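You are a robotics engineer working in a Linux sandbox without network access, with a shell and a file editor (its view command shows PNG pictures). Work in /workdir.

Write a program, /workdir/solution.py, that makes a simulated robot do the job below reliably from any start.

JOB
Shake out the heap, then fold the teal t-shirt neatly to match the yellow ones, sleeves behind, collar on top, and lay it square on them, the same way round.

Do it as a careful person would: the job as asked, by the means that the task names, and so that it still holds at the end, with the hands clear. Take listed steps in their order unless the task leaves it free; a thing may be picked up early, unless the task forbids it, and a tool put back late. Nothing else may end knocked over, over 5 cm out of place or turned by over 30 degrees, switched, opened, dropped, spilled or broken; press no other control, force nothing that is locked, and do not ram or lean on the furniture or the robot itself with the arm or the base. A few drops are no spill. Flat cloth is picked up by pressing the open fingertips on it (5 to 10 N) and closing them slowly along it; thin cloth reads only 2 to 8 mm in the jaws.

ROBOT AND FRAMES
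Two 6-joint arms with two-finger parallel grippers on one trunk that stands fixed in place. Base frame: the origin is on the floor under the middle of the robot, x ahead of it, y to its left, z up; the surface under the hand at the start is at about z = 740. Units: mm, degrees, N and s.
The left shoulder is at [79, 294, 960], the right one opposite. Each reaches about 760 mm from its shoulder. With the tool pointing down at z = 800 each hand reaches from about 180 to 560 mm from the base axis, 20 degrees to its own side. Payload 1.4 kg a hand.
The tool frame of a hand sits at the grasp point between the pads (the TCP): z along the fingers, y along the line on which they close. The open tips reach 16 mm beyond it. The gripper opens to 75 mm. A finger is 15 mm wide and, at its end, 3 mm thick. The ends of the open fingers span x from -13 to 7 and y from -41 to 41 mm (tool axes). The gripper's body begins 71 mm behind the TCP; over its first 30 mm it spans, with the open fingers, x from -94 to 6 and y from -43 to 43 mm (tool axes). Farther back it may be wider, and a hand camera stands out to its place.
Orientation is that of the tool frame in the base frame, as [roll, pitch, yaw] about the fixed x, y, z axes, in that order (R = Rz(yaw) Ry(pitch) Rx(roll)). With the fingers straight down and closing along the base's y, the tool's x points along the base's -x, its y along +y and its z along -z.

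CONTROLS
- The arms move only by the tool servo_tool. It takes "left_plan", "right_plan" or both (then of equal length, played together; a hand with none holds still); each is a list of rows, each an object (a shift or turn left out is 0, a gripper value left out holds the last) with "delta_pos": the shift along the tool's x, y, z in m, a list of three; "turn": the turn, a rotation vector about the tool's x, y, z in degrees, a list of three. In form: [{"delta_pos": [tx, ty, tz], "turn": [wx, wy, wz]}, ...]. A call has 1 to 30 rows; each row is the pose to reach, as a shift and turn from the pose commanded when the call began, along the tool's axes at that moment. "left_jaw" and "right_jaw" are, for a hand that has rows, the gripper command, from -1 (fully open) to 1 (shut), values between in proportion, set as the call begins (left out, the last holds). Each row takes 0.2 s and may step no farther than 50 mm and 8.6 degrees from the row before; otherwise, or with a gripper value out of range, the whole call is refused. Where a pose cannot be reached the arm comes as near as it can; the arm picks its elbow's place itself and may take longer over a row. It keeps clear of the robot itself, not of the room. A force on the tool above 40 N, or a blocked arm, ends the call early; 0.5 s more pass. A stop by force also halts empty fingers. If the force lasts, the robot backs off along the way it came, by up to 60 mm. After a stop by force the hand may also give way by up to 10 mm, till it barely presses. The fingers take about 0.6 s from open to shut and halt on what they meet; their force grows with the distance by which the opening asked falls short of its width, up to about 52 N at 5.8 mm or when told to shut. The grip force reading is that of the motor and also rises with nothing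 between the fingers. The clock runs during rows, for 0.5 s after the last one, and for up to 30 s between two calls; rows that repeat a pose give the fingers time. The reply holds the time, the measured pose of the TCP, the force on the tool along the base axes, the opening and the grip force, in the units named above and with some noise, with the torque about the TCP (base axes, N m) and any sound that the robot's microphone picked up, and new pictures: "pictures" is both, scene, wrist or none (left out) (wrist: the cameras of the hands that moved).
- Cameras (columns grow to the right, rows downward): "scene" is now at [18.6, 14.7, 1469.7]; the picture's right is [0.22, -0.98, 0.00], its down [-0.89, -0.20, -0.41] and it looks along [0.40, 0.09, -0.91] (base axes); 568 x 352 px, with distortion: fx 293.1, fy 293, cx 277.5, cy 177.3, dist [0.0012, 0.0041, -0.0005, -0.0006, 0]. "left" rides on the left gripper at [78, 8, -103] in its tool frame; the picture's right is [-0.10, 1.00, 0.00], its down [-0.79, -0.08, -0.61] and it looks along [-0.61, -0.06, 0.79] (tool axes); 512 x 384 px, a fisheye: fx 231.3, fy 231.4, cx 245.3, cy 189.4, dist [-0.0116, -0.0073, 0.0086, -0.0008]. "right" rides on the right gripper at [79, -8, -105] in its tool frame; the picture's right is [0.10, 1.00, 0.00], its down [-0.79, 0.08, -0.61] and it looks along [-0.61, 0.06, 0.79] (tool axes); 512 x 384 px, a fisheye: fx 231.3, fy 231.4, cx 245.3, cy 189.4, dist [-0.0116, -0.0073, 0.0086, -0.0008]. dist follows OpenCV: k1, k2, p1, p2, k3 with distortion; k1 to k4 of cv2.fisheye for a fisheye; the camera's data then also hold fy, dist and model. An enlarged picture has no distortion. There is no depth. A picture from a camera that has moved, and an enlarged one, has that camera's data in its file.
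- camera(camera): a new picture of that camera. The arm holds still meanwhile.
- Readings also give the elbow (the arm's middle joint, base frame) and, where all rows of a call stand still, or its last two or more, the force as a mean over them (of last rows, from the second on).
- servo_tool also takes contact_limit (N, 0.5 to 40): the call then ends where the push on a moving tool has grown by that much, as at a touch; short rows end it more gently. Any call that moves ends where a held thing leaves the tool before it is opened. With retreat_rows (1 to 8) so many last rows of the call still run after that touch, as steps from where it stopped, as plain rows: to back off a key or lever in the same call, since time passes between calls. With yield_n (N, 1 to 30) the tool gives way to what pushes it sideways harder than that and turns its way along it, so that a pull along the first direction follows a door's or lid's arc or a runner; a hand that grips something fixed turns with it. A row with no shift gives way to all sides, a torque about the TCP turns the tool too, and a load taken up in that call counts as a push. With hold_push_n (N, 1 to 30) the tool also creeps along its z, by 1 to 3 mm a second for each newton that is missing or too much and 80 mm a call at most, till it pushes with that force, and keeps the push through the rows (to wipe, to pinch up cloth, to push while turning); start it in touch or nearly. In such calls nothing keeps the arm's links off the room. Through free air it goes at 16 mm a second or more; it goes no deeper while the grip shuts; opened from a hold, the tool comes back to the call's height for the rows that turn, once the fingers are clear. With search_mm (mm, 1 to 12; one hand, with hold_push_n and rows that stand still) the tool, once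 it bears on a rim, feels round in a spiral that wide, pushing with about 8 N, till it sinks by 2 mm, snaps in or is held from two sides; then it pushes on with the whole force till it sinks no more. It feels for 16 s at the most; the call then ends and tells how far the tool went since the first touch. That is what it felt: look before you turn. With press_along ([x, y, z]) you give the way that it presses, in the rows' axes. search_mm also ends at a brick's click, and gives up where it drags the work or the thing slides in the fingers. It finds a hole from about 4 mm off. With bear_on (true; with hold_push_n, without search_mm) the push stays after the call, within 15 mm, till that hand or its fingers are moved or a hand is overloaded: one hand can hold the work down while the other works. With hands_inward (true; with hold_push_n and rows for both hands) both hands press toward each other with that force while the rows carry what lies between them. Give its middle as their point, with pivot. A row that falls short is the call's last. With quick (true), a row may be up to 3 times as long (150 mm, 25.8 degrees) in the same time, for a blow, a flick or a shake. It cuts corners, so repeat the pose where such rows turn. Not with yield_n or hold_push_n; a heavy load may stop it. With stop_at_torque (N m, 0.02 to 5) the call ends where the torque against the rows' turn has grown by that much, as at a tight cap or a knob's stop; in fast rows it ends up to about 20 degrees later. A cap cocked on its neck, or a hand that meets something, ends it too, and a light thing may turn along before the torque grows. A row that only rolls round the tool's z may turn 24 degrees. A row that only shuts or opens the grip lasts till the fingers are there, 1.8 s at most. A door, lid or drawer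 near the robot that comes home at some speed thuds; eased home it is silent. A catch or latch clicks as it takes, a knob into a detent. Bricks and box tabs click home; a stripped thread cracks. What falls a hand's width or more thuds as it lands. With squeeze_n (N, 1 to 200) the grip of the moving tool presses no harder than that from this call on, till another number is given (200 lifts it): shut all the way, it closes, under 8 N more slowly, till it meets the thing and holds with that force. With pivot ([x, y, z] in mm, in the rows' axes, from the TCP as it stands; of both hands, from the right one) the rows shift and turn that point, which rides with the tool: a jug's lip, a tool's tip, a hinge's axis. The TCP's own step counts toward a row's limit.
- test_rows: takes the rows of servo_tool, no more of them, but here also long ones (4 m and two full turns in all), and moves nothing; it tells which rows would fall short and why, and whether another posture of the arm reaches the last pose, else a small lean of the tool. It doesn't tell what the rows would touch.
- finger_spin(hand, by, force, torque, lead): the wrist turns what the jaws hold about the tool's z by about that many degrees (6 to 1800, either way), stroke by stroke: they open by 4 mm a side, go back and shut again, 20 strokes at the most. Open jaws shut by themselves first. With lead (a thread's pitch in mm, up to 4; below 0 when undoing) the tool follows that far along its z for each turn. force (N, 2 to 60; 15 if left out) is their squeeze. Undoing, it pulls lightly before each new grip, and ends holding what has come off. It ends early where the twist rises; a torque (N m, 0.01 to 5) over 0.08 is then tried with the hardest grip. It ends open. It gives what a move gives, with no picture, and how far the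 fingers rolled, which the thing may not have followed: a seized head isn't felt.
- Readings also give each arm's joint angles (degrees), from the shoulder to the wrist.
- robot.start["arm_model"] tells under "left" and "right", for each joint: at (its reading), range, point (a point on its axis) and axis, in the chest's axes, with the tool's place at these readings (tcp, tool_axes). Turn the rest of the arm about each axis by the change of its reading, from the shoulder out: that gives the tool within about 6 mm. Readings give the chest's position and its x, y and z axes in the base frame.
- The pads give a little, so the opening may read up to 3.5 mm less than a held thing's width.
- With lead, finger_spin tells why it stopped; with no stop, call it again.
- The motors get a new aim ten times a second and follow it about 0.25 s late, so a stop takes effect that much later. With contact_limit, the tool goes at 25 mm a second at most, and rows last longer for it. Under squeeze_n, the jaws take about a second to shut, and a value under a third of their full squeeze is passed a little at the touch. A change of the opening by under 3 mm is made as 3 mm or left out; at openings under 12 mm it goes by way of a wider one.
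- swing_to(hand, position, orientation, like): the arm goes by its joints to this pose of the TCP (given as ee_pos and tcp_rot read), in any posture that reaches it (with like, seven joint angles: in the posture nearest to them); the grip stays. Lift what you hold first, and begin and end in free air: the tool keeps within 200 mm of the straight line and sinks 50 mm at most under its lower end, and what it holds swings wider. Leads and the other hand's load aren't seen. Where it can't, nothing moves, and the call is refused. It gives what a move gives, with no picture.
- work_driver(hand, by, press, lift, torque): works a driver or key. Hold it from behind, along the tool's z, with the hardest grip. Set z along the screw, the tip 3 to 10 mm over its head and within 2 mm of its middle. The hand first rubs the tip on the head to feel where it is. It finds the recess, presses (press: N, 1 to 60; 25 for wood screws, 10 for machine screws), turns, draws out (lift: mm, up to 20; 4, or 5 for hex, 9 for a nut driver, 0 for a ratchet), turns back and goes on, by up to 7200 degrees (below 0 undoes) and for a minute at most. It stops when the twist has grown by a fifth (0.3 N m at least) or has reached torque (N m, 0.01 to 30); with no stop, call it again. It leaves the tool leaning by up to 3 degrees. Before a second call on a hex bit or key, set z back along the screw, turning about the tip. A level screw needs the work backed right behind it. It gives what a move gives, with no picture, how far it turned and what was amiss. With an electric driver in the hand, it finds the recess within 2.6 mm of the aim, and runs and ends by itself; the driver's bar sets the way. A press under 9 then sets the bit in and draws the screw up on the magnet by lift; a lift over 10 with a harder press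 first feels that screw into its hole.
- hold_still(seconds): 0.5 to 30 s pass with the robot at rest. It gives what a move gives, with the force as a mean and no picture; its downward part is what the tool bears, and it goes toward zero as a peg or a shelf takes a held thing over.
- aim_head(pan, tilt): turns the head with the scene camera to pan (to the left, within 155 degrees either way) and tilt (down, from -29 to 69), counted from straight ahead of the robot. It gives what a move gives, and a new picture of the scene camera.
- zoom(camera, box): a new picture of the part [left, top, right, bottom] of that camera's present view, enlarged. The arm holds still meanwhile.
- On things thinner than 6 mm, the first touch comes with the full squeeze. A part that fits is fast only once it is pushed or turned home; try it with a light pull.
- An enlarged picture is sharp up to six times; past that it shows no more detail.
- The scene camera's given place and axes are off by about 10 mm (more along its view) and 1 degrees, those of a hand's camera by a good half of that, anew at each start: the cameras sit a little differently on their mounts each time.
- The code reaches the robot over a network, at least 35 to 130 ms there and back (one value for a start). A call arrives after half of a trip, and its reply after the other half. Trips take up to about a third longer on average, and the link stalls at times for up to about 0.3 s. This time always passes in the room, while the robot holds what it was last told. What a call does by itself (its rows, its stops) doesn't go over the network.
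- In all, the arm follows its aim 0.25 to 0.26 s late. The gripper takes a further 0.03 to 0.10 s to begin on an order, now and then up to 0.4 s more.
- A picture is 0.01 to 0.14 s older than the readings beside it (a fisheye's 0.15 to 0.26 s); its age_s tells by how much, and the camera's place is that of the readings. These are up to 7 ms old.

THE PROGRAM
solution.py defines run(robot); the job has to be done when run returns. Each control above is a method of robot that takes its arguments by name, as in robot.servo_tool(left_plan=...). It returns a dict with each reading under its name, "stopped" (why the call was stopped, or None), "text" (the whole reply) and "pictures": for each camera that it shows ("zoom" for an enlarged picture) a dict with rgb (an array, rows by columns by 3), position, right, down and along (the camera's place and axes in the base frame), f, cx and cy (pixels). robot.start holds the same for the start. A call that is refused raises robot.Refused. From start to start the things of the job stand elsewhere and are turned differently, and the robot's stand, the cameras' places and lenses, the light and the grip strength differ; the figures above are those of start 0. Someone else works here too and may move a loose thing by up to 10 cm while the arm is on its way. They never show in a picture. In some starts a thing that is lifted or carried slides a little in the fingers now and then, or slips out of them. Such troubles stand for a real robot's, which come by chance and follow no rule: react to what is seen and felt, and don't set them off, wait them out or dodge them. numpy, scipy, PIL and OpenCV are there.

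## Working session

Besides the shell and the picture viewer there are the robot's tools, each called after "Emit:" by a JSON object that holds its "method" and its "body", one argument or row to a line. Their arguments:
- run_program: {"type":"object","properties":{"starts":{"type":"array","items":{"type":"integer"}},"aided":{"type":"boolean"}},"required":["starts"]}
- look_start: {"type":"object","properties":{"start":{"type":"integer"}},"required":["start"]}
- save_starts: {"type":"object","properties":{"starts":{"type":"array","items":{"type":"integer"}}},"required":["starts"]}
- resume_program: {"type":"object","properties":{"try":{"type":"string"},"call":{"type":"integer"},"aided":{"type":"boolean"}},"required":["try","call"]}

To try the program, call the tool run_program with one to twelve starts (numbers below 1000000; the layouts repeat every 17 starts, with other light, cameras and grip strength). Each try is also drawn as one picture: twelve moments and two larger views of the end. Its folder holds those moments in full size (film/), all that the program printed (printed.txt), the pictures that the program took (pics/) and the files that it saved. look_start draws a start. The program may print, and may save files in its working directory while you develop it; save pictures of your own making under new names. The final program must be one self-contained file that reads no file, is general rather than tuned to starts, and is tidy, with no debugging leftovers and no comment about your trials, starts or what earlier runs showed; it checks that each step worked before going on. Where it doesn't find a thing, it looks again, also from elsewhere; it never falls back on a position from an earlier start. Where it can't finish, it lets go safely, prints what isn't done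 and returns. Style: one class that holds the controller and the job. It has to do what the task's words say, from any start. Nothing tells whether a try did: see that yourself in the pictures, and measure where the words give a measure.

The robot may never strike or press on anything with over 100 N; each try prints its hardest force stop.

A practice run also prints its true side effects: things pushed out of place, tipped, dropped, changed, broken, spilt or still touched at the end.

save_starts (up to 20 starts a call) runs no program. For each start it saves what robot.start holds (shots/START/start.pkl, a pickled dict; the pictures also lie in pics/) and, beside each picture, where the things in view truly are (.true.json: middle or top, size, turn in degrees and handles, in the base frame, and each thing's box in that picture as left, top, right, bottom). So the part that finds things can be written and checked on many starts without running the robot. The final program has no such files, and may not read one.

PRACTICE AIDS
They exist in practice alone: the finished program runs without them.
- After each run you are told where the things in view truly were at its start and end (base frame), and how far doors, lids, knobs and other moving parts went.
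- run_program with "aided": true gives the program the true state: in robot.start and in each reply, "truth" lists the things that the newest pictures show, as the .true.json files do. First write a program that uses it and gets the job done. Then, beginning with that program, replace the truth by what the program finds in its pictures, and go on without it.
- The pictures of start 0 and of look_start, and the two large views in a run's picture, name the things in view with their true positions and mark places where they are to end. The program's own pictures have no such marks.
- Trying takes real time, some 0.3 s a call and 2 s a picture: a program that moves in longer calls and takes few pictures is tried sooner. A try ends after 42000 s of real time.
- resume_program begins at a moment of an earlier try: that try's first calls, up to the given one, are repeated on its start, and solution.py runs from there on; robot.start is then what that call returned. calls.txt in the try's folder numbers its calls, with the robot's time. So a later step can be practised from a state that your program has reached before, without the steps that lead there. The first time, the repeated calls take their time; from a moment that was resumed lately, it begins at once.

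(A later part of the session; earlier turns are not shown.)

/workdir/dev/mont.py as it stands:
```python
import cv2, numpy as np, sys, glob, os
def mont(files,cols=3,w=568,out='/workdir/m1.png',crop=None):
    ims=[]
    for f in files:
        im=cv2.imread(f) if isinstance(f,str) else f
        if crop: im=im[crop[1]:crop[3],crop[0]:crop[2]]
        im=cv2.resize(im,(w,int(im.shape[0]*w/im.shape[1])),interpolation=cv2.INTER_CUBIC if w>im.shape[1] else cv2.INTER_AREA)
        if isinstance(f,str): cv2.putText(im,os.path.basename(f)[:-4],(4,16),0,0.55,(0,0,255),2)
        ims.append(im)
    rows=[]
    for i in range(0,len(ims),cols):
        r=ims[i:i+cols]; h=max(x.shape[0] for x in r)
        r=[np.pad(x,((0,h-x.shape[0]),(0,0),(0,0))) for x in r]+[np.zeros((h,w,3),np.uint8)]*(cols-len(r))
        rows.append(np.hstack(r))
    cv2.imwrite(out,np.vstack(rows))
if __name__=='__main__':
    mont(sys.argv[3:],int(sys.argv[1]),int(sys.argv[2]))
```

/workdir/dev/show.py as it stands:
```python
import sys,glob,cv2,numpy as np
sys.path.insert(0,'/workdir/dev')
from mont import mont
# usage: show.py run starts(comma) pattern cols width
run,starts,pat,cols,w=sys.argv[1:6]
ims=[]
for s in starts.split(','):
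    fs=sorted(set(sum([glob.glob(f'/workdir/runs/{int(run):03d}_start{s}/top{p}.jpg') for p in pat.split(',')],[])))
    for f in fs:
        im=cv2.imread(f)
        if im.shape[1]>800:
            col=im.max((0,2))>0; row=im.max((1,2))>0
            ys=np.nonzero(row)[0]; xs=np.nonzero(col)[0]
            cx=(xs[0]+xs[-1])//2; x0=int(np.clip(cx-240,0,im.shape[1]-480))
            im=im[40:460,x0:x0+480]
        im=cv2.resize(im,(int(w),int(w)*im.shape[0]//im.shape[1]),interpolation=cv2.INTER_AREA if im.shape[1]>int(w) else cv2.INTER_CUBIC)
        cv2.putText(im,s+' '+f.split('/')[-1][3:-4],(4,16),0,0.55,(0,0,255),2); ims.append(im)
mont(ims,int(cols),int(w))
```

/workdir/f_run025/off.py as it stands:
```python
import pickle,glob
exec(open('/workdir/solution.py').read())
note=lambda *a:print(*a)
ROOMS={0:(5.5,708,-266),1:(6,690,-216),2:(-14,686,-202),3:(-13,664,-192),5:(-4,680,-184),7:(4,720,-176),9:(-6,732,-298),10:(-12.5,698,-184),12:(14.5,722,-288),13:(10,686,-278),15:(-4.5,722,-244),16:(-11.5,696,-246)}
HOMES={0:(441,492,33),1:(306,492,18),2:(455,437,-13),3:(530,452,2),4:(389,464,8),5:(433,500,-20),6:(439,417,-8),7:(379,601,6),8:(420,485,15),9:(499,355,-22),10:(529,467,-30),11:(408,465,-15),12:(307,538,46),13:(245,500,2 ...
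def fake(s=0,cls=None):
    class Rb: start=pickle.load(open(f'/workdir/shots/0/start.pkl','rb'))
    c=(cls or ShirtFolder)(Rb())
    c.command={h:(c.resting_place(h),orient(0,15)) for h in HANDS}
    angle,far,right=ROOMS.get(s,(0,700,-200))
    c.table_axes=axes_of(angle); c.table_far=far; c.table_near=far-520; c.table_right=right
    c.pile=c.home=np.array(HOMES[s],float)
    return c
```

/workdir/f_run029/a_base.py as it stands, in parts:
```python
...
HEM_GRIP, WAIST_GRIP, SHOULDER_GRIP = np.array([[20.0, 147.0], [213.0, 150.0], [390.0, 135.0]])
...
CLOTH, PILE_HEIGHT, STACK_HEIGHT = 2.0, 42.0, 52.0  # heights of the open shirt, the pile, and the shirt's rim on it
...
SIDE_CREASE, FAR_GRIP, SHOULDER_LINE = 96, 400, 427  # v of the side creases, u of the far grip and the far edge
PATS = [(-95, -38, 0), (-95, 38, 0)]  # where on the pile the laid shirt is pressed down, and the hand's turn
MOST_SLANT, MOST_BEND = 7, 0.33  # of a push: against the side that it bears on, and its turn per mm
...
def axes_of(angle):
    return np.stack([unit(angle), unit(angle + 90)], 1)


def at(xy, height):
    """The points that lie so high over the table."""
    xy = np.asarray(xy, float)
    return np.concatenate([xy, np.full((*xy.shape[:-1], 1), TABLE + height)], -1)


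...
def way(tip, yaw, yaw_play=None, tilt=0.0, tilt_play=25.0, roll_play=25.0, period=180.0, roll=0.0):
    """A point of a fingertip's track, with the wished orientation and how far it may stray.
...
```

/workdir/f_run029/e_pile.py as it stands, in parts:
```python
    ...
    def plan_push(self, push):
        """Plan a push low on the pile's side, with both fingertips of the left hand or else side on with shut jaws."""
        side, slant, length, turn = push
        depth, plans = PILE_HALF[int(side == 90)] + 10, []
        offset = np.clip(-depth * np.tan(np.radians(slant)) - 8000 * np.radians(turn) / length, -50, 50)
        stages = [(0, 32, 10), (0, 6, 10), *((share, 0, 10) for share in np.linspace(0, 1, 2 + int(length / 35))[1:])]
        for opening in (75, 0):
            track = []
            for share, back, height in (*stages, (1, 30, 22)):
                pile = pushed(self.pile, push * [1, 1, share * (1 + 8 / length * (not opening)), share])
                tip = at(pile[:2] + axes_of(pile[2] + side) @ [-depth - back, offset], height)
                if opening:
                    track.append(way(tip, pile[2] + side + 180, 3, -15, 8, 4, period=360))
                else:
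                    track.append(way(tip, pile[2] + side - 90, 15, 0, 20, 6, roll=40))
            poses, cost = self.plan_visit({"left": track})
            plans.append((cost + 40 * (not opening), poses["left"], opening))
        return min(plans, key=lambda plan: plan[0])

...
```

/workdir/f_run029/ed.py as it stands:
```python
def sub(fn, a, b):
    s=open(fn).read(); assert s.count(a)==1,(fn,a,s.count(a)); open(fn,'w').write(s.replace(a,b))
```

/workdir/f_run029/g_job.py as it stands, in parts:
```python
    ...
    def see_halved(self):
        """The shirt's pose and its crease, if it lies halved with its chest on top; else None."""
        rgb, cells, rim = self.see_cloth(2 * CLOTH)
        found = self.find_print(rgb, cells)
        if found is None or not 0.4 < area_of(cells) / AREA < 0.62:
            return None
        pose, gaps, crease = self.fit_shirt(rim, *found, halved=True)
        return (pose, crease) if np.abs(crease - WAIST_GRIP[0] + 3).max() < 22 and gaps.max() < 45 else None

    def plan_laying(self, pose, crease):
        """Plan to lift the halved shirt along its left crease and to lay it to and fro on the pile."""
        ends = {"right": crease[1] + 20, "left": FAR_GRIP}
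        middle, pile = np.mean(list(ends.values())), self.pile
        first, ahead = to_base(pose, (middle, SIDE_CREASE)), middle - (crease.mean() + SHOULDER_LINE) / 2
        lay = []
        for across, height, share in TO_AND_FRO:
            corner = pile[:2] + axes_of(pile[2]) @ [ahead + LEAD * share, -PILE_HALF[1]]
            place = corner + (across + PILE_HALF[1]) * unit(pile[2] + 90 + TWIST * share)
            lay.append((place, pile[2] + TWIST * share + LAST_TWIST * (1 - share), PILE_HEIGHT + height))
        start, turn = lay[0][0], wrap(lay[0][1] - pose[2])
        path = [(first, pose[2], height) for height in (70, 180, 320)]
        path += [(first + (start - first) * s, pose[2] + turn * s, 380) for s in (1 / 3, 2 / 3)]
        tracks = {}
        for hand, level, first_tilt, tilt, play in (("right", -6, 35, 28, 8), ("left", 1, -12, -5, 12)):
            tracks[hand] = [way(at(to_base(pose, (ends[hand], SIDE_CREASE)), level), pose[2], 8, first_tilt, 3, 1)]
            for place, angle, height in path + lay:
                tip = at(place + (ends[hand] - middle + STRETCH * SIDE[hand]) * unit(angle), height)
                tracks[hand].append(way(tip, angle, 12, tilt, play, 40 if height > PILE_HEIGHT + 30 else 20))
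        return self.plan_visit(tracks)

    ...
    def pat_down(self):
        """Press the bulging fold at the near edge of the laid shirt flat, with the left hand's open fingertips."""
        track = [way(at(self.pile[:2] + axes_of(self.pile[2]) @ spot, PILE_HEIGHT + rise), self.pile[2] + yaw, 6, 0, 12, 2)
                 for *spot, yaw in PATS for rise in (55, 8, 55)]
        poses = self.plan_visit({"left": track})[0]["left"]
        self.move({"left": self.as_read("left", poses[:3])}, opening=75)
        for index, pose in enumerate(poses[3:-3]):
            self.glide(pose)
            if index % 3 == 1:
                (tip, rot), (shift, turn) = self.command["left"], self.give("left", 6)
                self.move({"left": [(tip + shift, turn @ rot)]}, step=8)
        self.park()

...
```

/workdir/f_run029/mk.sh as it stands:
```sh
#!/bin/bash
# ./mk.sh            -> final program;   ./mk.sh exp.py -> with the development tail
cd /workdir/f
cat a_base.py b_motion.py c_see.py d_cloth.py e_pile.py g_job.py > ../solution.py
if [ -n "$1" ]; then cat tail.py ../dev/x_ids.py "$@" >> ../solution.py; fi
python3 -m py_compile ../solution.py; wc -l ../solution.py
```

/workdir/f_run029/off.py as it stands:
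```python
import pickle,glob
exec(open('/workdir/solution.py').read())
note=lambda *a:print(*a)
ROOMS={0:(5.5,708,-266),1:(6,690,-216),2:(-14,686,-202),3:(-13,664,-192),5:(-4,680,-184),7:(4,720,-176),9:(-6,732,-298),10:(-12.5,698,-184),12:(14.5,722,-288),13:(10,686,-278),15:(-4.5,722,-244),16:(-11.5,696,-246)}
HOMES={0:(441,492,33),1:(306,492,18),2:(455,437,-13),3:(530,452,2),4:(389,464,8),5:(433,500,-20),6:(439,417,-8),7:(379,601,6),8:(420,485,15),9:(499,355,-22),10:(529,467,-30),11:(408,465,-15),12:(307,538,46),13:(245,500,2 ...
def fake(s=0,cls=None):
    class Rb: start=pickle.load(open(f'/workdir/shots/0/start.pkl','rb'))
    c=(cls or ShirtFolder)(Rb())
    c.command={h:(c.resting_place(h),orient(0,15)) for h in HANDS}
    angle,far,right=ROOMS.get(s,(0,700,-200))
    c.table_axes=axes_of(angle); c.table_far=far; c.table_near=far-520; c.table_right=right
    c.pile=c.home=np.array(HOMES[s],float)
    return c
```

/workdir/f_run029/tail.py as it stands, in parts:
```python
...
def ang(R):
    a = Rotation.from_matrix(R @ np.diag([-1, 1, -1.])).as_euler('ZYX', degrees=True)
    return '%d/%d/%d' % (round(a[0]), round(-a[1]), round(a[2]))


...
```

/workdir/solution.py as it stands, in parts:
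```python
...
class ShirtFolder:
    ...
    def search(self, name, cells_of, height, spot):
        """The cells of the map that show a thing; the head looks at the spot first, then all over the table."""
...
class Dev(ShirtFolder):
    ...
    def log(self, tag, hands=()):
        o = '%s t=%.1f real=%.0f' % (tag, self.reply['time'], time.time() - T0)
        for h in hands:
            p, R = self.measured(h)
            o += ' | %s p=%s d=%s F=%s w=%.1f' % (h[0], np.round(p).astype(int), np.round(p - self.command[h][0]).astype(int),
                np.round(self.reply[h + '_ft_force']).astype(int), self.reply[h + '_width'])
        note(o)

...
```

```bash
cd /workdir; python3 dev/show.py 029 2109,2117 '*_out*,*hang*,*change*,*trouble*,*halve*,*lay_on*,*laid.jpg' 7 285; grep -n "^OP\|SHORT\|LETGO\|held\|aim" runs/029_start2109/log.txt | cut -c1-210 | sed -n 9,60p
```

```text
80:OP draw_out {'left': array([384.5, 460.9, 782. ])} {'left': '-80/0/0'}
81:  aim l None q [ 0.3  0.1 -0.1  0.5  1.6  1.1] shift [-0.5 -3.7 -1.8]
82:  held t=237.8 real=3112 | l p=[383 468 791] d=[-1  4  5] F=[6 1 4] w=4.2
92:OP draw_out {'left': array([324.4, 126.4, 740. ])} {'left': '-110/0/0'}
93:  aim l [ 1.6  4.5 -0.6  2.5  1.1  0.8] q [ 0.1  0.5 -0.3  1.2 -1.1 -0.4] shift [ 1.6  4.5 -0.6]
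94:  held t=278.0 real=3579 | l p=[321 124 744] d=[-1  2  2] F=[ 2 -1  4] w=4.2
101:OP stretch_out {'left': array([385., 275., 740.]), 'right': array([ 308.5, -134.7,  740. ])} {'left': '-81/5/0', 'right': '39/5/0'}
102:  aim l [-0.2 -3.4 -2.   0.7 -1.2  1. ] q [-0.5  0.   0.3 -1.  -0.5 -1.3] shift [-0.2 -3.4 -2. ]
103:  aim r [ 1.9  3.6 -0.8 -0.9 -1.5 -1.2] q [ 0.5  0.  -0.  -0.7  1.2  1.5] shift [ 1.9  3.6 -0.8]
104:  held t=318.1 real=4130 | l p=[386 279 744] d=[ 1  0 -1] F=[-2  0  2] w=3.7 | r p=[ 305 -132  742] d=[-2  6 -1] F=[2 1 1] w=4.4
112:OP open_out {'left': array([451. , 106.5, 740. ]), 'right': array([275.5, -91.5, 740. ])} {'left': '-102/5/0', 'right': '58/5/0'}
113:  aim l [-2.2  0.9 -3.4 -0.9 -0.1 -1.7] q [ 0.1  0.1  0.4 -0.3  0.6  1.6] shift [-2.2  0.9 -3.4]
114:  aim r [ 1.9 10.4 -2.  -0.7 -1.6 -0.1] q [ 1.   0.3 -0.3 -1.1  1.   0.9] shift [ 1.9 10.4 -2. ]
115:  held t=349.9 real=4621 | l p=[453 106 745] d=[0 1 0] F=[-4  3  1] w=2.0 | r p=[ 272 -100  743] d=[-2  2 -2] F=[1 0 1] w=2.6
122:OP change_hands {'left': array([533.5, -19.5, 740. ]), 'right': array([272.5,   0. , 740. ])} {'left': '-14/25/0', 'right': '56/30/0'}
123:  aim l None q [ 0.1  0.1  0.4 -0.3  0.6  1.6] shift [-1.   0.7 -2.5]
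124:  aim r None q [ 1.   0.3 -0.3 -1.1  1.   0.9] shift [0.6 7.1 3.1]
125:  held t=390.0 real=5118 | l p=[549 -27 756] d=[15 -7 12] F=[12 -8  2] w=5.3 | r p=[276   3 741] d=[ 4 10  2] F=[-1  0 -2] w=1.8
126:LETGO
135:OP stretch_out {'left': array([290.6, 239.9, 740. ]), 'right': array([ 297.7, -138.6,  740. ])} {'left': '71/0/0', 'right': '81/5/0'}
136:  aim l [-2.5  0.6 -3.3  3.2  2.4 -1.9] q [-0.8  0.6 -0.3  1.3 -2.2  0.8] shift [-2.5  0.6 -3.3]
137:  aim r None q [ 1.   0.3 -0.3 -1.1  1.   0.9] shift [ 3.7  5.5 -0.7]
138:  held t=436.2 real=5698 | l p=[292 238 742] d=[-1 -1 -3] F=[ 3 -1 -4] w=4.4 | r p=[ 292 -142  743] d=[-2  2  1] F=[-2  0  1] w=4.4
146:OP draw_out {'left': array([439.7, 106.2, 740. ])} {'left': '70/0/0'}
147:  aim l [-2.2  2.1 -0.2  1.2 -0.2 -2.2] q [-0.3 -0.1  0.   0.3 -1.   1.7] shift [-2.2  2.1 -0.2]
148:  held t=465.1 real=6097 | l p=[434 105 744] d=[-7  1  2] F=[-5  2  2] w=3.3
158:OP draw_out {'left': array([333.3, 169.8, 740. ])} {'left': '50/0/0'}
159:  aim l [-3.3  1.2 -0.7  3.1  1.1 -1.6] q [-0.8  0.2 -0.2  1.3 -2.   0.7] shift [-3.3  1.2 -0.7]
160:  held t=504.2 real=6581 | l p=[333 168 742] d=[-4  0 -1] F=[0 0 2] w=4.4
167:OP stretch_out {'left': array([332.2, 240.3, 740. ]), 'right': array([ 313.6, -149.5,  740. ])} {'left': '67/0/0', 'right': '77/5/0'}
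168:  aim l [-2.1  1.1 -3.3  2.   3.  -1.8] q [-0.5  0.8 -0.4  1.5 -1.4  1. ] shift [-2.1  1.1 -3.3]
169:  aim r [ 1.1  1.9 -1.   0.1 -0.4 -2. ] q [-0.   0.1 -0.  -0.6  0.1  1.7] shift [ 1.1  1.9 -1. ]
170:  held t=544.6 real=7048 | l p=[333 237 743] d=[-2 -2 -2] F=[ 4  0 -2] w=5.1 | r p=[ 311 -150  743] d=[-2  2  0] F=[1 1 2] w=2.2
178:OP open_out {'left': array([497.5, 268.5, 740. ]), 'right': array([506.5, -12. , 740. ])} {'left': '82/-5/0', 'right': '72/15/0'}
179:  aim l [-2.4 -0.3  0.7 -0.2  2.6 -1.2] q [-0.   0.2 -0.3  1.5  0.1  1. ] shift [-2.4 -0.3  0.7]
180:  aim r [-0.1  4.4  1.6  1.   0.8  1.5] q [ 0.  -0.1 -0.1  0.1 -1.3 -1. ] shift [-0.1  4.4  1.6]
181:  held t=579.8 real=7399 | l p=[495 265 741] d=[-5 -4  0] F=[2 0 1] w=4.2 | r p=[507 -15 743] d=[0 2 2] F=[2 2 2] w=1.8
188:OP change_hands {'left': array([538. , -25.5, 740. ]), 'right': array([283., -21., 740.])} {'left': '-11/25/0', 'right': '49/30/0'}
189:  aim l [ 1.8 11.4 -8.3 -3.5  2.  -2.9] q [ 1.8  0.5  0.4 -0.5  4.2  2.5] shift [ 1.8 11.4 -8.3]
190:  aim r [-0.1  9.5  1.8  1.6 -0.6 -0. ] q [ 0.4  0.2 -0.2 -1.3 -0.4  0.6] shift [-0.1  9.5  1.8]
191:  held t=620.9 real=7837 | l p=[537 -40 758] d=[ 0 -3  7] F=[-10   9   0] w=4.0 | r p=[288 -23 741] d=[5 7 1] F=[ 3  1 -2] w=3.5
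192:SHORT None ["right hand out of reach, approached as far as the arm can: row 1 (row 1: the arm would meet the robot's body; short by 20.0 mm and 4.0 degrees)"]
194:LETGO
200:OP stretch_out {'left': array([235.3, 178.3, 740. ]), 'right': array([610. , 115.2, 740. ])} {'left': '-20/-15/0', 'right': '40/50/0'}
201:  aim l [ 1.2  6.9 -0.2 -0.1  0.2 -1.1] q [ 0.4 -0.   0.2  0.1 -0.4  1.5] shift [ 1.2  6.9 -0.2]
202:  aim r [-5.4  4.2 -5.4 -3.1  1.   0.5] q [ 0.8 -0.2 -0.1  1.7  1.1 -1. ] shift [-5.4  4.2 -5.4]
203:  held t=654.4 real=8101 | l p=[230 170 744] d=[-4 -1  1] F=[-3  1  1] w=4.4 | r p=[620 118 746] d=[ 5  7 -1] F=[13  9 -4] w=4.2
211:OP draw_out {'left': array([398.3, 121. , 740. ])} {'left': '-110/0/0'}
212:  aim l [-4.4  3.  -1.6 -1.  -2.8 -1.7] q [-0.3 -0.4  0.9 -1.4 -0.6  1.1] shift [-4.4  3.  -1.6]
213:  held t=684.7 real=8583 | l p=[404 118 744] d=[1 0 0] F=[ 6 -4  1] w=2.0
218:LETGO
```

View /workdir/m1.png

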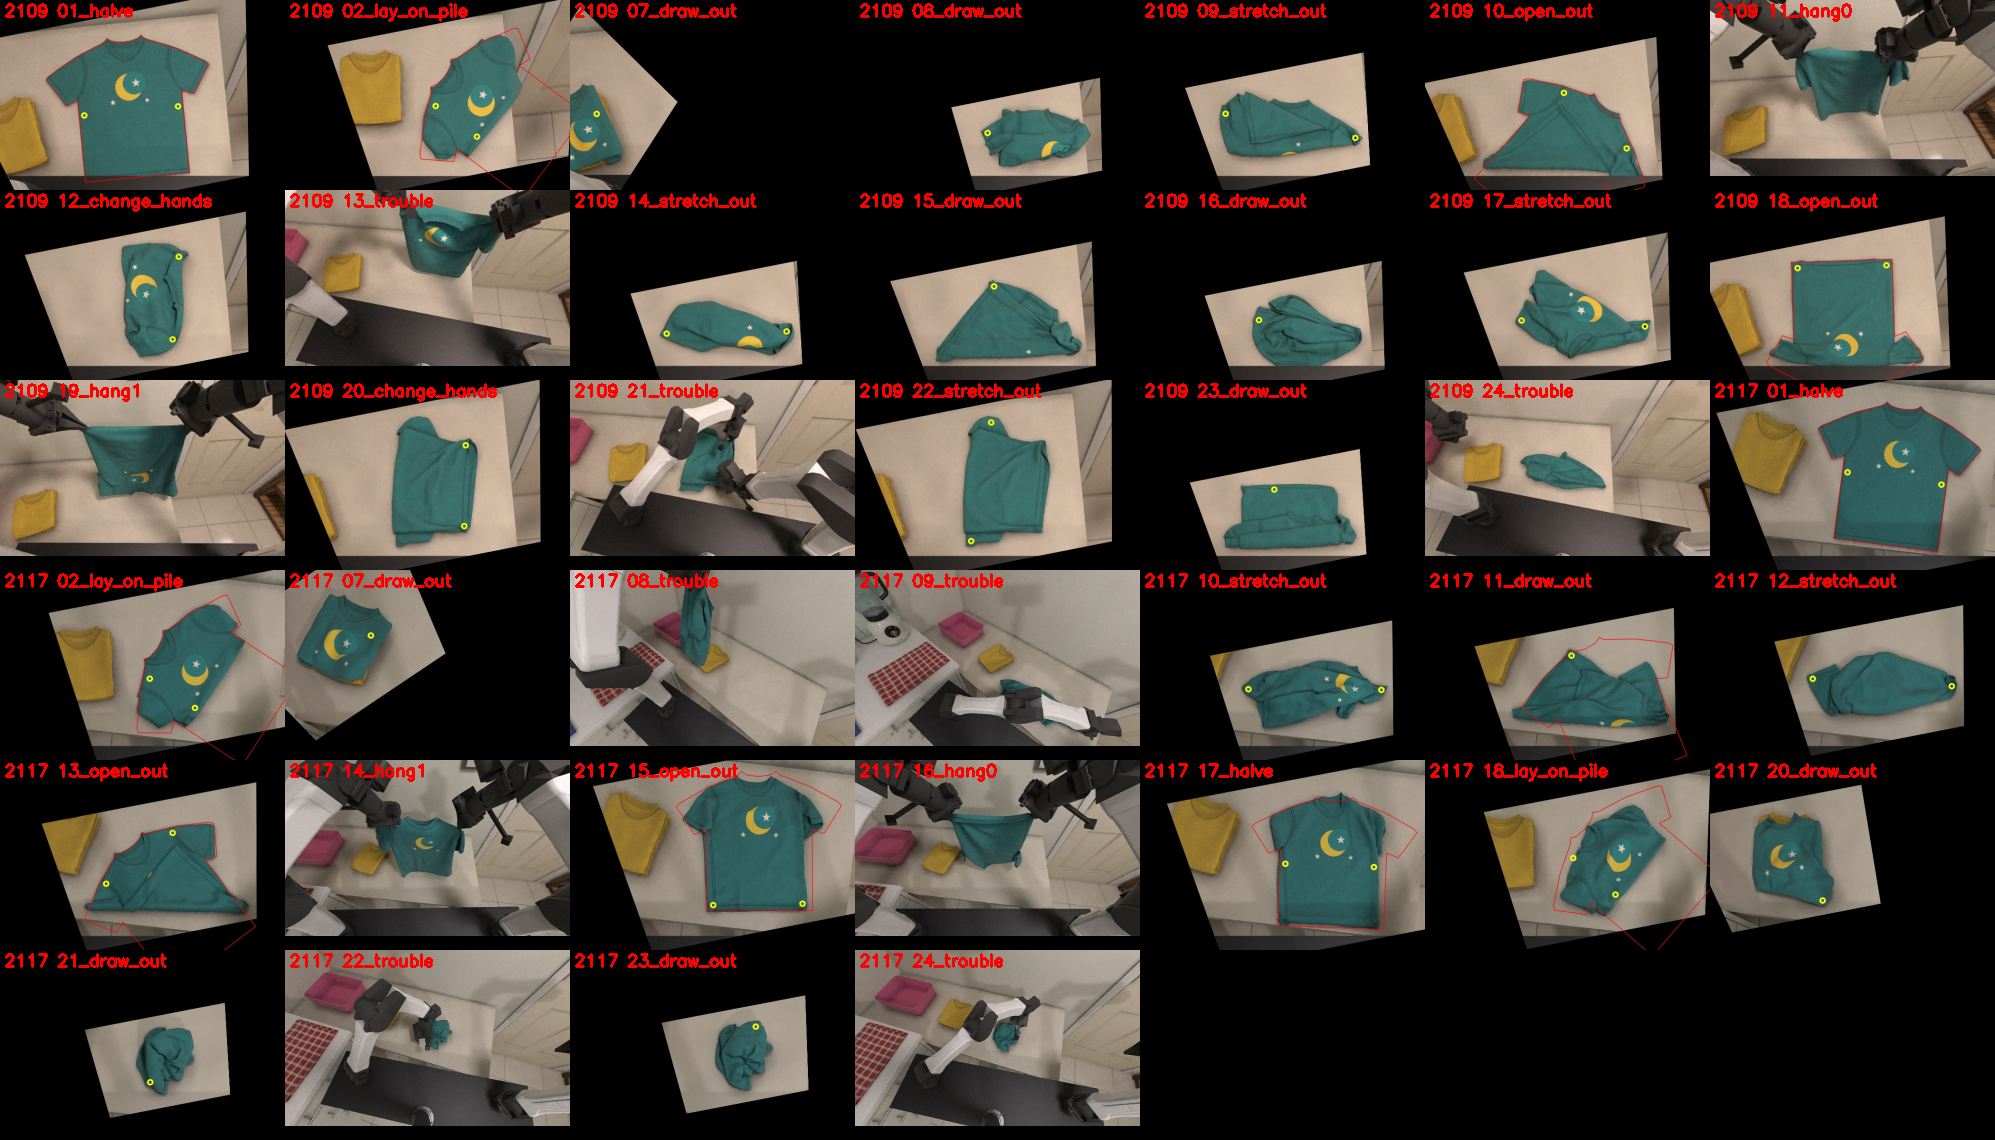

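```bash
cd /workdir; tail -42 runs/029_start2117/log.txt | cut -c1-250; tail -32 runs/029_start2117/calls.txt | cut -c1-200; grep -n -B3 -A3 SHORT runs/029_start2117/log.txt | cut -c1-250
```

```text
  plan 19 r 30/20/0 20/25/0 20/35/10 10/50/20 0/65/30
  plan 11 l 70/0/0 70/0/-10 70/0/-20 70/0/-40 70/-5/-60
  plan 33 r 50/50/0 50/55/0 50/55/-10 50/60/-20 60/65/-30
OP draw_out {'left': array([300.7, 189.6, 740. ])} {'left': '70/0/0'}
  aim l [ 9.4 14.3 -4.7  1.   2.9  2.2] q [ 1.6  1.  -0.6  0.9 -1.1 -0.7] shift [ 9.4 14.3 -4.7]
  held t=569.8 real=6702 | l p=[293 171 752] d=[ 2 -5  5] F=[ 2 -2  5] w=4.1
  carried t=574.8 real=6789 | l p=[ 383   83 1306] d=[ -6   4 -11] F=[-3  3 -9] w=2.2
  plan 10 l 60/0/-20 60/5/-10 60/10/-10 60/10/-10
  carried t=582.6 real=6908 | l p=[378  -8 810] d=[-5  5  2] F=[-5  3  2] w=2.2
PILE [445.6 286.3  -2.3] [([446.0, 291.0], -2.0), ([457.0, 293.0], -2.0)]
SLIDE to [499.1 349.1 -22.3]
  plan 1 l 58/0/0 46/0/0 35/0/0 35/5/0 35/10/0 35/10/0
PILE [500.8 329.7   3.2] [([501.0, 334.0], 3.0), ([512.0, 339.0], 3.0)]
PILE [500.8 329.7   3.1] [([501.0, 334.0], 3.0), ([512.0, 339.0], 3.0)]
SLIDE to [499.1 349.1 -22.3]
  plan 1 l 33/0/0 4/0/0 4/5/0 4/10/0 4/10/0
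PILE [494.4 345.8   1.5] [([495.0, 351.0], 1.0), ([506.0, 356.0], 2.0)]
PILE [494.3 345.8   1.6] [([495.0, 351.0], 1.0), ([506.0, 356.0], 2.0)]
SLIDE to [499.1 349.1 -22.3]
  plan 1 l 2/0/0 -26/0/0 -26/5/0 -26/10/0 -26/10/0
PILE [502.7 358.  -10.4] [([503.0, 363.0], -10.0), ([511.0, 358.0], -10.0)]
SEE 23 share 0.17 t=640 real=7079 [(0.17, 836.0, [[385, -28], [352, -30], [412, 24], [363, 67]])]
  plan 15 l 20/0/0 30/0/-10 40/0/-20 50/-5/-40 60/-10/-60
  plan 15 r -30/0/0 -40/0/10 -50/0/20 -60/-5/40 -60/-10/60
  plan 17 l -20/20/0 -20/25/0 -20/35/-10 -10/50/-20 0/65/-30
  plan 15 r -30/0/0 -40/0/10 -50/0/20 -60/-5/40 -60/-10/60
OP draw_out {'left': array([326.8,  70.7, 740. ])} {'left': '20/0/0'}
  aim l [ 6.3 14.5 -2.6  2.6  0.4  1.1] q [ 1.   0.4  0.   1.  -2.1 -0. ] shift [ 6.3 14.5 -2.6]
LETGO
SEE 24 share 0.15 t=672 real=7515 [(0.18, 824.0, [[410, -57], [380, -68], [426, -1], [369, 36]])]
JUDGE ['the t-shirt does not lie folded on the pile']
SEE 25 share 0.17 t=674 real=7520 [(0.18, 824.0, [[410, -57], [380, -68], [426, -1], [369, 36]])]
SEE 26 share 0.17 t=675 real=7524 [(0.18, 824.0, [[410, -57], [380, -68], [426, -1], [369, 36]])]
  plan 12 l 30/0/0 30/0/-10 40/0/-20 50/-5/-40 60/-10/-60
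  plan 15 r -30/0/0 -40/0/10 -50/0/20 -60/-5/40 -60/-10/60
  plan 19 l 0/25/0 0/30/0 0/35/-10 0/50/-20 0/65/-30
  plan 16 r -40/10/0 -50/5/10 -60/0/20 -70/-5/40 -70/-5/60
OP draw_out {'left': array([502.5, -41.5, 740. ])} {'left': '0/25/0'}
  aim l None q [ 1.   0.4  0.   1.  -2.1 -0. ] shift [ 6.  16.3 -4.6]
LETGO
SEE 27 share 0.14 t=711 real=7891 [(0.18, 823.0, [[413, -53], [384, -67], [425, 5], [363, 39]])]
JUDGE ['the t-shirt does not lie folded on the pile']
346 666.6 s servo_tool
347 670.1 s servo_tool
348 671.5 s aim_head
349 671.7 s zoom
350 673.6 s aim_head
351 673.7 s zoom
352 675.4 s aim_head
353 675.5 s zoom
354 681.4 s servo_tool
355 682.5 s servo_tool
356 683.3 s servo_tool
357 685.3 s servo_tool
358 686.4 s servo_tool
359 687.6 s servo_tool
360 688.4 s servo_tool
361 689.2 s servo_tool
362 690.1 s servo_tool
363 692.5 s servo_tool
364 693.5 s servo_tool
365 695.0 s servo_tool
366 696.4 s servo_tool
367 697.2 s servo_tool
368 698.0 s servo_tool
369 700.9 s servo_tool
370 701.9 s servo_tool
371 703.3 s servo_tool
372 704.7 s servo_tool
373 704.8 s camera
374 705.8 s servo_tool
375 710.0 s servo_tool
376 711.4 s aim_head
377 711.6 s zoom
78-  carried t=211.6 real=2602 | l p=[ 396   76 1324] d=[-1 -2  1] F=[-1  3 -4] w=1.6
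79-  lay (array([ 364., -222.]), -90.0)
80-  plan 21 l -100/5/40 -100/10/30 -100/15/20 -100/20/20 -90/25/20 -80/15/10 -70/5/10
81:SHORT None ['left hand out of reach, approached as far as the arm can: row 10 (row 10: joint 4 at its end (1 is at the shoulder); short by 18.0 mm and 2.0 degrees)']
82-   at t=217.7 real=2662 | l p=[ 370  316 1338] d=[0 0 0] F=[ 2 -2  5] w=1.6
83-LETGO
84-  lay (array([ 364., -222.]), -90.0)
```

```bash
cd /workdir; grep -h "^HEM_GRIP" f_run025/a_base.py f_run029/a_base.py f_pre024/a_base.py; for r in 026 027 028 029; do grep -h "^HEM_GRIP" $(ls runs/${r}_start*/solution.py | head -1); done
cat > dev/len.py <<'EOF'
import re,glob,sys
for fn in sorted(f for r in sys.argv[1:] for f in glob.glob(f'runs/{r}_start*/log.txt')):
    L=open(fn).read().splitlines()
    for i,l in enumerate(L):
        if l.startswith('OP lay_on_pile'):
            fit=[m for m in L[:i] if m.startswith('  FIT')][-1]
            cr=re.findall(r'\[([^\]]*)\]',fit)[1]
            w=None
            for m in L[i+1:]:
                if m.startswith('OP '): break
                if m.startswith('  held'): w=re.findall(r'w=([\d.]+)',m)
                if m.startswith('JUDGE'):
                    e=re.search(r'edges (\[\[.*?\]\]) extremes (\[\[.*?\]\])',m)
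                    if e:
                        a=eval(e[1]); x=eval(e[2])
                        print(fn[5:-8],cr,w,'L %d W %d'%(a[0][1]-a[0][0],a[1][1]-a[1][0]),[[int(v) for v in q] for q in a],[[int(v) for v in q] for q in x],len(eval(m[6:m.index(']')+1])))
                    else: print(fn[5:-8],cr,w,'not on pile')
                    break
EOF
python3 dev/len.py 026 027 028 029
```

```text
HEM_GRIP, WAIST_GRIP, SHOULDER_GRIP = np.array([[20.0, 147.0], [222.0, 150.0], [390.0, 135.0]])
HEM_GRIP, WAIST_GRIP, SHOULDER_GRIP = np.array([[20.0, 147.0], [213.0, 150.0], [390.0, 135.0]])
HEM_GRIP, WAIST_GRIP, SHOULDER_GRIP = np.array([[20.0, 147.0], [222.0, 150.0], [390.0, 135.0]])
HEM_GRIP, WAIST_GRIP, SHOULDER_GRIP = np.array([[20.0, 147.0], [222.0, 150.0], [390.0, 135.0]])
HEM_GRIP, WAIST_GRIP, SHOULDER_GRIP = np.array([[20.0, 147.0], [213.0, 150.0], [390.0, 135.0]])
HEM_GRIP, WAIST_GRIP, SHOULDER_GRIP = np.array([[20.0, 147.0], [213.0, 150.0], [390.0, 135.0]])
026_start2074 211.9 222.9 ['6.1', '6.1'] L 215 W 199 [[-106, 109], [-97, 102]] [[-109, 120], [-98, 108]] 0
026_start2077 223.5 217.4 ['5.1', '6.0'] L 212 W 215 [[-108, 104], [-110, 105]] [[-113, 115], [-115, 108]] 1
026_start2077 220.3 210.1 ['5.0', '4.5'] L 218 W 204 [[-114, 104], [-100, 104]] [[-124, 112], [-107, 106]] 0
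026_start2078 228.3 216.2 ['3.5', '5.7'] L 211 W 207 [[-105, 106], [-100, 107]] [[-116, 118], [-105, 111]] 0
026_start2078 213.9 215.6 ['4.3', '5.9'] L 223 W 203 [[-104, 119], [-102, 101]] [[-106, 131], [-103, 103]] 0
026_start2081 210.8 214.7 ['6.1', '5.9'] L 220 W 203 [[-116, 104], [-96, 107]] [[-119, 114], [-98, 110]] 0
026_start2084 219.4 218.2 ['4.6', '7.4'] L 218 W 201 [[-109, 109], [-99, 102]] [[-113, 122], [-101, 103]] 0
026_start2086 210.7 210.6 ['3.5', '4.7'] L 217 W 202 [[-112, 105], [-107, 95]] [[-114, 118], [-112, 98]] 0
026_start2087 219.  221.7 ['3.8', '6.6'] L 217 W 195 [[-107, 110], [-103, 92]] [[-110, 118], [-106, 94]] 0
026_start2090 215.7 211.8 ['6.3', '6.3'] L 210 W 197 [[-104, 106], [-97, 100]] [[-107, 114], [-98, 103]] 0
026_start2091 213.9 212.9 ['4.8', '5.1'] L 213 W 199 [[-106, 107], [-101, 98]] [[-112, 118], [-103, 100]] 0
026_start2103 221.5 227.9 ['6.7', '5.3'] L 211 W 203 [[-104, 107], [-105, 98]] [[-108, 120], [-108, 100]] 0
026_start2107 216.6 209.6 ['6.3', '5.9'] L 218 W 204 [[-115, 103], [-106, 98]] [[-129, 111], [-111, 99]] 0
026_start2124 221.3 216.6 ['4.6', '6.2'] L 199 W 198 [[-98, 101], [-103, 95]] [[-104, 110], [-107, 97]] 1
028_start3072 204.1 212.4 ['5.0', '6.4'] L 218 W 206 [[-112, 106], [-108, 98]] [[-116, 113], [-113, 99]] 0
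028_start3089 201.4 215.  ['4.7', '5.5'] L 221 W 189 [[-110, 111], [-102, 87]] [[-115, 122], [-104, 88]] 0
028_start3106 201.  207.9 ['4.4', '4.4'] not on pile
028_start3123 205.2 213.2 ['5.0', '6.2'] L 213 W 193 [[-106, 107], [-105, 88]] [[-114, 114], [-110, 91]] 0
028_start3140 211.6 214.2 ['6.5', '6.1'] L 225 W 193 [[-116, 109], [-101, 92]] [[-121, 121], [-106, 95]] 0
028_start3157 205.7 204.1 ['4.4', '5.2'] L 218 W 200 [[-107, 111], [-104, 96]] [[-116, 120], [-111, 98]] 0
028_start3174 207.4 216.8 ['7.1', '6.5'] L 210 W 194 [[-105, 105], [-100, 94]] [[-112, 112], [-101, 96]] 0
028_start3191 214.7 212.2 ['4.9', '6.8'] L 212 W 199 [[-105, 107], [-101, 98]] [[-110, 115], [-102, 100]] 0
028_start3208 199.3 215.4 ['4.0', '4.6'] L 221 W 197 [[-110, 111], [-95, 102]] [[-125, 126], [-96, 106]] 1
028_start3225 216.6 217.5 ['6.5', '6.2'] L 210 W 209 [[-105, 105], [-106, 103]] [[-109, 112], [-109, 108]] 0
028_start3242 212.9 208.7 ['4.5', '5.1'] L 212 W 197 [[-111, 101], [-104, 93]] [[-113, 110], [-107, 95]] 0
028_start3259 210.5 214.8 ['6.5', '6.5'] L 219 W 195 [[-107, 112], [-98, 97]] [[-115, 126], [-101, 98]] 0
029_start2108 217.2 212.6 ['6.2', '6.7'] L 213 W 200 [[-101, 112], [-97, 103]] [[-108, 121], [-98, 106]] 0
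029_start2109 205.2 216.2 ['7.3', '5.3'] L 215 W 186 [[-119, 96], [-95, 91]] [[-131, 107], [-99, 95]] 0
029_start2113 216.  214.1 ['4.4', '7.0'] L 220 W 202 [[-108, 112], [-100, 102]] [[-111, 125], [-104, 104]] 0
029_start2114 203.3 202.1 ['4.6', '3.8'] not on pile
029_start2114 214.4 208.4 ['4.2', '4.2'] L 220 W 198 [[-107, 113], [-103, 95]] [[-109, 125], [-105, 99]] 0
029_start2115 204.6 216.  ['4.1', '6.2'] L 207 W 195 [[-106, 101], [-96, 99]] [[-113, 120], [-98, 101]] 0
029_start2115 210.1 196.5 ['3.7', '4.6'] L 227 W 188 [[-126, 101], [-89, 99]] [[-131, 109], [-95, 105]] 0
029_start2117 205.5 207.6 ['4.5', '6.1'] L 221 W 210 [[-117, 104], [-112, 98]] [[-121, 112], [-119, 103]] 1
029_start2117 208.1 200.1 ['6.1', '1.6'] not on pile
029_start2118 215.2 205.1 ['6.7', '6.1'] L 218 W 199 [[-115, 103], [-94, 105]] [[-119, 114], [-95, 108]] 0
029_start2118 208.9 207.  ['4.1', '5.2'] L 220 W 200 [[-112, 108], [-94, 106]] [[-118, 121], [-96, 109]] 0
029_start2121 214.8 214.8 ['4.1', '6.1'] L 216 W 196 [[-109, 107], [-104, 92]] [[-125, 115], [-108, 94]] 0
029_start2123 212.9 209.7 ['4.3', '5.3'] L 215 W 191 [[-108, 107], [-97, 94]] [[-122, 120], [-101, 96]] 0
029_start2158 203.1 200.6 ['3.7', '4.3'] not on pile
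029_start2158 203.4 200.8 ['3.7', '4.7'] L 237 W 202 [[-123, 114], [-109, 93]] [[-131, 125], [-112, 95]] 0
029_start2175 212.4 208.2 ['4.8', '4.3'] not on pile
029_start2175 202.8 208.  ['3.6', '4.6'] L 230 W 199 [[-117, 113], [-102, 97]] [[-134, 128], [-105, 99]] 0ls: cannot access 'runs/027_start*/solution.py': No such file or directory
```

```bash
cd /workdir; grep -h -A3 "  push" runs/029_start2123/log.txt | cut -c1-220 | head -70; cat f/o16.py; cat > dev/pushes.py <<'EOF'
import re,glob,sys
import numpy as np
for fn in sorted(f for r in sys.argv[1:] for f in glob.glob(f'runs/{r}_start*/log.txt')):
    L=open(fn).read().splitlines()
    for i,l in enumerate(L):
        if l.startswith('  push'):
            g=[]
            for m in L[i+1:]:
                if m.startswith('   glide'): g.append([np.array(x.split(),float) for x in re.findall(r'\[([^\]]*)\]',m)])
                elif m.startswith('SHORT'): g.append(None); break
                elif m.startswith('SEE'): break
            if 'opening 0' in l or None in [x if x is None else 0 for x in g]:
                print(fn[5:-8],int(fn.split('start')[1][:-8])%17,l.strip(),'|',' '.join('SHORT' if x is None else '%d(%d)'%(x[0][2]-740,x[3][2]) for x in g))
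EOF
python3 dev/pushes.py 025 026 029
```

```text
  push [  0.   0.  65. -11.] cost 69 opening 0 91/15/-40
SHORT stopped in row 5 (left hand): the force on the tool passed its limit at 80 N (the readings are from after the stop); the commanded pose is now the measured one []
   at t=152.2 real=1874 | l p=[271 267 751] d=[0 0 0] F=[-1  2  0] w=0.0
LETGO
--
  push [  0.   0.  65. -11.] cost 69 opening 0 91/15/-40
SHORT stopped in row 5 (left hand): the force on the tool passed its limit at 75 N (the readings are from after the stop); the commanded pose is now the measured one []
   at t=161.7 real=1891 | l p=[273 268 750] d=[0 0 0] F=[ 0 -1 -4] w=0.0
LETGO
--
  push [  0.   0.  65. -11.] cost 69 opening 0 91/15/-40
   glide [270 271 748] miss [-16.   4.  -2.] [ 2.   3.3 -2.1] F [-14.  -5.  29.]
SHORT stopped in row 4 (left hand): the force on the tool passed its limit at 68 N (the readings are from after the stop); the commanded pose is now the measured one []
   at t=172.0 real=1912 | l p=[274 267 750] d=[0 0 0] F=[-5  1 10] w=0.0
exec(open('off.py').read())
import time
for s in HOMES:
    c=fake(s); c.pile=np.array([450.,258,7]); out=[]
    t=time.time()
    for k in range(7):
        if c.undone(c.pile)<22: break
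        push,left=c.best_push(c.pile)
        if left>c.undone(c.pile): break
        if push[2]>200: push=push*[1,1,.6,.6]
        cost,poses,op=c.plan_push(push)
        out.append('%s c%d/%d %s'%(push.round().astype(int),cost,op,ang(poses[5][1]))); c.pile=pushed(c.pile,push)
    print(s,HOMES[s],'cr',cramped(c.home).round(),*out,c.pile.round(),round(time.time()-t))
026_start2084 10 push [ 0.  0. 35. -8.] cost 63 opening 0 -74/-5/40 | 11(3) 7(4) 7(4) 6(4) 22(-5)
026_start2090 16 push [  0.   5. 108.   2.] cost 32 opening 75 7/45/0 | 12(2) SHORT
026_start2090 16 push [  0.   5. 108.   2.] cost 32 opening 75 7/45/0 | 14(1) SHORT
026_start2090 16 push [  0.   5. 108.   2.] cost 32 opening 75 7/45/0 | 14(2) SHORT
026_start2124 16 push [ 0.  6. 99.  2.] cost 28 opening 75 8/45/0 | SHORT
026_start2124 16 push [ 0.  6. 99.  2.] cost 20 opening 75 8/45/0 | SHORT
026_start2124 16 push [ 0.  7. 55.  0.] cost 6 opening 75 9/45/0 | SHORT
026_start2124 16 push [ 0.  7. 55.  0.] cost 6 opening 75 9/45/0 | 6(34) SHORT
026_start2124 16 push [ 0.  7. 55.  0.] cost 6 opening 75 9/45/0 | SHORT
029_start2108 0 push [ 0.  0. 50. -3.] cost 54 opening 0 -87/0/40 | 6(4) 8(-4) 14(0) 10(4) 24(-6)
029_start2117 9 push [ 0.  0. 50. -6.] cost 57 opening 0 -78/-5/40 | 10(4) 11(5) 11(4) 14(5) 26(-6)
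029_start2118 10 push [ 0.  0. 50. -8.] cost 56 opening 0 -74/-5/40 | 9(4) 3(4) 7(4) 9(5) 25(-4)
029_start2118 10 push [ 0.  0. 35. -8.] cost 55 opening 0 -84/-5/40 | 8(4) 4(4) 7(5) 8(5) 26(-5)
029_start2123 15 push [  0.   0.  65. -11.] cost 69 opening 0 91/15/-40 | SHORT
029_start2123 15 push [  0.   0.  65. -11.] cost 69 opening 0 91/15/-40 | SHORT
029_start2123 15 push [  0.   0.  65. -11.] cost 69 opening 0 91/15/-40 | 8(29) SHORT
029_start2158 16 push [  0.   2. 110.   2.] cost 50 opening 0 -82/0/40 | 4(4) 12(-3) 9(3) 9(4) 9(4) 8(4) 20(-5)
029_start2175 16 push [  0.   5. 113.   2.] cost 50 opening 0 -83/0/40 | 4(4) 12(-4) 12(4) 8(4) 9(3) 10(4) 23(-6)
```

```bash
cd /workdir/f; cp -r /workdir/f /workdir/f_pre031; cat > p14.py <<'EOF'
from ed import sub
sub('a_base.py','[213.0, 150.0]','[221.0, 150.0]')
sub('a_base.py','PATS = [(-95, -38, 0), (-95, 38, 0)]  # where on the pile the laid shirt is pressed down, and the hand\'s turn','PATS = np.array([[-93.0, -38.0], [-93.0, 38.0]])  # where on the pile the laid shirt is pressed down')
sub('g_job.py','''"left": FAR_GRIP}''','''"left": min(FAR_GRIP, 2 * crease[1] - 28)}  # both take the lower half too''')
sub('g_job.py','''        track = [way(at(self.pile[:2] + axes_of(self.pile[2]) @ spot, PILE_HEIGHT + rise), self.pile[2] + yaw, 6, 0, 12, 2)
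                 for *spot, yaw in PATS for rise in (55, 8, 55)]
''','''        spots = self.pile[:2] + PATS @ axes_of(self.pile[2]).T
        track = [way(at(spot, PILE_HEIGHT + rise), self.pile[2], 6, 0, 12, 2) for spot in spots for rise in (55, 8, 55)]
''')
sub('g_job.py','np.abs(crease - WAIST_GRIP[0] + 3).max() < 22','np.abs(crease - WAIST_GRIP[0] + 4).max() < 22')
sub('e_pile.py','track.append(way(tip, pile[2] + side - 90, 15, 0, 20, 6, roll=40))','track.append(way(tip, pile[2] + side - 90, 15, 0, 12, 6, period=360, roll=40))')
EOF
python3 p14.py; ./mk.sh none.py; cat > o27.py <<'EOF'
exec(open('off.py').read())
c=fake(15)
for pile in ([420,250,7],[430,250,7],[440,255,10],[450,260,0],[435,280,15],[435,230,-3]):
    c.pile=np.array(pile,float)
    cost,poses,op=c.plan_push(np.array([0,0,65,-11.]))
    print(pile,round(cost),op,[ang(p[1]) for p in poses],poses[3][0])
EOF
python3 o27.py; sed -i 's/if push\[2\]>200:/if push[2]>(200 if push[0]==90 else 130):/' o16.py; python3 o16.py
```

```text
1637 ../solution.py
[420, 250, 7] 72 0 ['-33/5/10', '-43/0/20', '-63/-10/40', '-73/-20/30', '-73/-5/30', '-79/0/40', '-84/0/40', '-74/0/40', '-74/5/20', '-74/10/10', '-64/10/10'] [261.8 254.4 750. ]
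[430, 250, 7] 64 0 ['-33/5/10', '-53/0/20', '-73/-5/40', '-83/-5/30', '-73/0/40', '-79/0/40', '-84/0/40', '-84/0/40', '-84/5/20', '-74/10/10', '-64/10/10'] [271.8 254.4 750. ]
[440, 255, 10] 61 0 ['-30/5/10', '-50/0/20', '-70/-5/40', '-80/-5/30', '-80/-5/40', '-86/0/40', '-91/0/40', '-81/0/40', '-81/0/20', '-81/0/10', '-71/0/10'] [281.8 251.1 750. ]
[450, 260, 0] 63 0 ['-30/5/10', '-50/0/20', '-70/-5/40', '-70/-5/40', '-80/-5/40', '-85/0/40', '-91/0/40', '-91/0/40', '-91/0/20', '-81/0/10', '-71/0/10'] [293.5 283.6 750. ]
[435, 280, 15] 62 0 ['-35/5/10', '-45/0/20', '-65/-5/40', '-75/-5/30', '-75/-5/40', '-81/-10/40', '-86/-5/40', '-86/-5/40', '-86/0/20', '-76/5/10', '-66/5/10'] [277.7 262.3 750. ]
[435, 230, -3] 68 0 ['-33/5/10', '-53/0/20', '-73/-5/40', '-83/-5/30', '-73/0/40', '-89/0/40', '-94/0/40', '-94/0/40', '-84/5/20', '-74/10/10', '-64/10/10'] [280.  261.8 750. ]
0 (441, 492, 33) cr 0.0 [ 0  0 50 -6] c60/0 -86/0/40 [ 90  -3 143  19] c19/75 -85/-10/0 [90 -3 97 13] c11/75 -65/-15/0 [441. 492.  33.] 2
1 (306, 492, 18) cr 0.0 [ 90   0 140  38] c16/75 -75/-10/0 [ 90   5 136 -27] c5/75 -51/-15/0 [306. 492.  19.] 2
2 (455, 437, -13) cr 0.0 [ 90   1 179 -20] c12/75 -86/-15/0 [455. 437. -13.] 1
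3 (530, 452, 2) cr 0.0 [  0   0  65 -14] c62/0 -80/0/40 [ 90  -1 195   9] c16/75 -96/-15/0 [530. 452.   1.] 1
4 (389, 464, 8) cr 0.0 [ 90   7 129   3] c12/75 -82/-15/0 [90  7 86 -2] c11/75 -81/-15/0 [392. 465.   8.] 2
5 (433, 500, -20) cr 0.0 [ 90   0 110   6] c11/75 -81/-15/0 [ 90   2 134 -32] c25/75 -85/-15/0 [433. 500. -19.] 2
6 (439, 417, -8) cr 0.0 [ 90   4 159 -14] c12/75 -86/-15/0 [439. 417.  -7.] 1
7 (379, 601, 6) cr 0.0 [ 90   5 210   0] c12/75 -83/-15/0 [ 90   5 140   0] c11/75 -83/-15/0 [379. 601.   7.] 2
8 (420, 485, 15) cr 0.0 [ 90  -2 137   3] c11/75 -82/-15/0 [90 -3 92  4] c11/75 -79/-15/0 [420. 485.  14.] 2
9 (499, 355, -22) cr 0.0 [ 0  0 35 -6] c61/0 -76/0/40 [ 90   2  96 -23] c15/75 -96/-15/0 [499. 355. -22.] 2
10 (529, 467, -30) cr 0.0 [ 90  -7 134 -24] c13/75 -89/-15/0 [ 90  -7  93 -14] c48/0 -21/0/40 [525. 469. -31.] 2
11 (408, 465, -15) cr 0.0 [90  0 95 16] c12/75 -78/-15/0 [ 90   4 117 -36] c10/75 -76/-15/0 [408. 465. -13.] 2
12 (307, 538, 46) cr 0.0 [ 90  -1 189  25] c11/75 -79/-15/0 [ 90   0 131  14] c7/75 -55/-15/0 [307. 538.  46.] 2
13 (245, 500, 20) cr 29.0 [ 90   0 125  41] c26/75 -73/-10/0 [ 90   4 185 -24] c5/75 -46/-15/0 [273. 510.  24.] 2
14 (429, 460, 35) cr 0.0 [ 90   0  80 -13] c12/75 -87/-15/0 [ 90  -5 124  41] c16/75 -86/-15/0 [429. 460.  35.] 1
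15 (525, 418, 1) cr 0.0 [  0   0  65 -11] c61/0 -88/0/40 [ 90  -2 158   3] c16/75 -93/-15/0 [525. 418.  -0.] 1
16 (566, 278, 9) cr 0.0 [  0   1 118   3] c56/0 -82/0/40 [566. 278.  10.] 1
```

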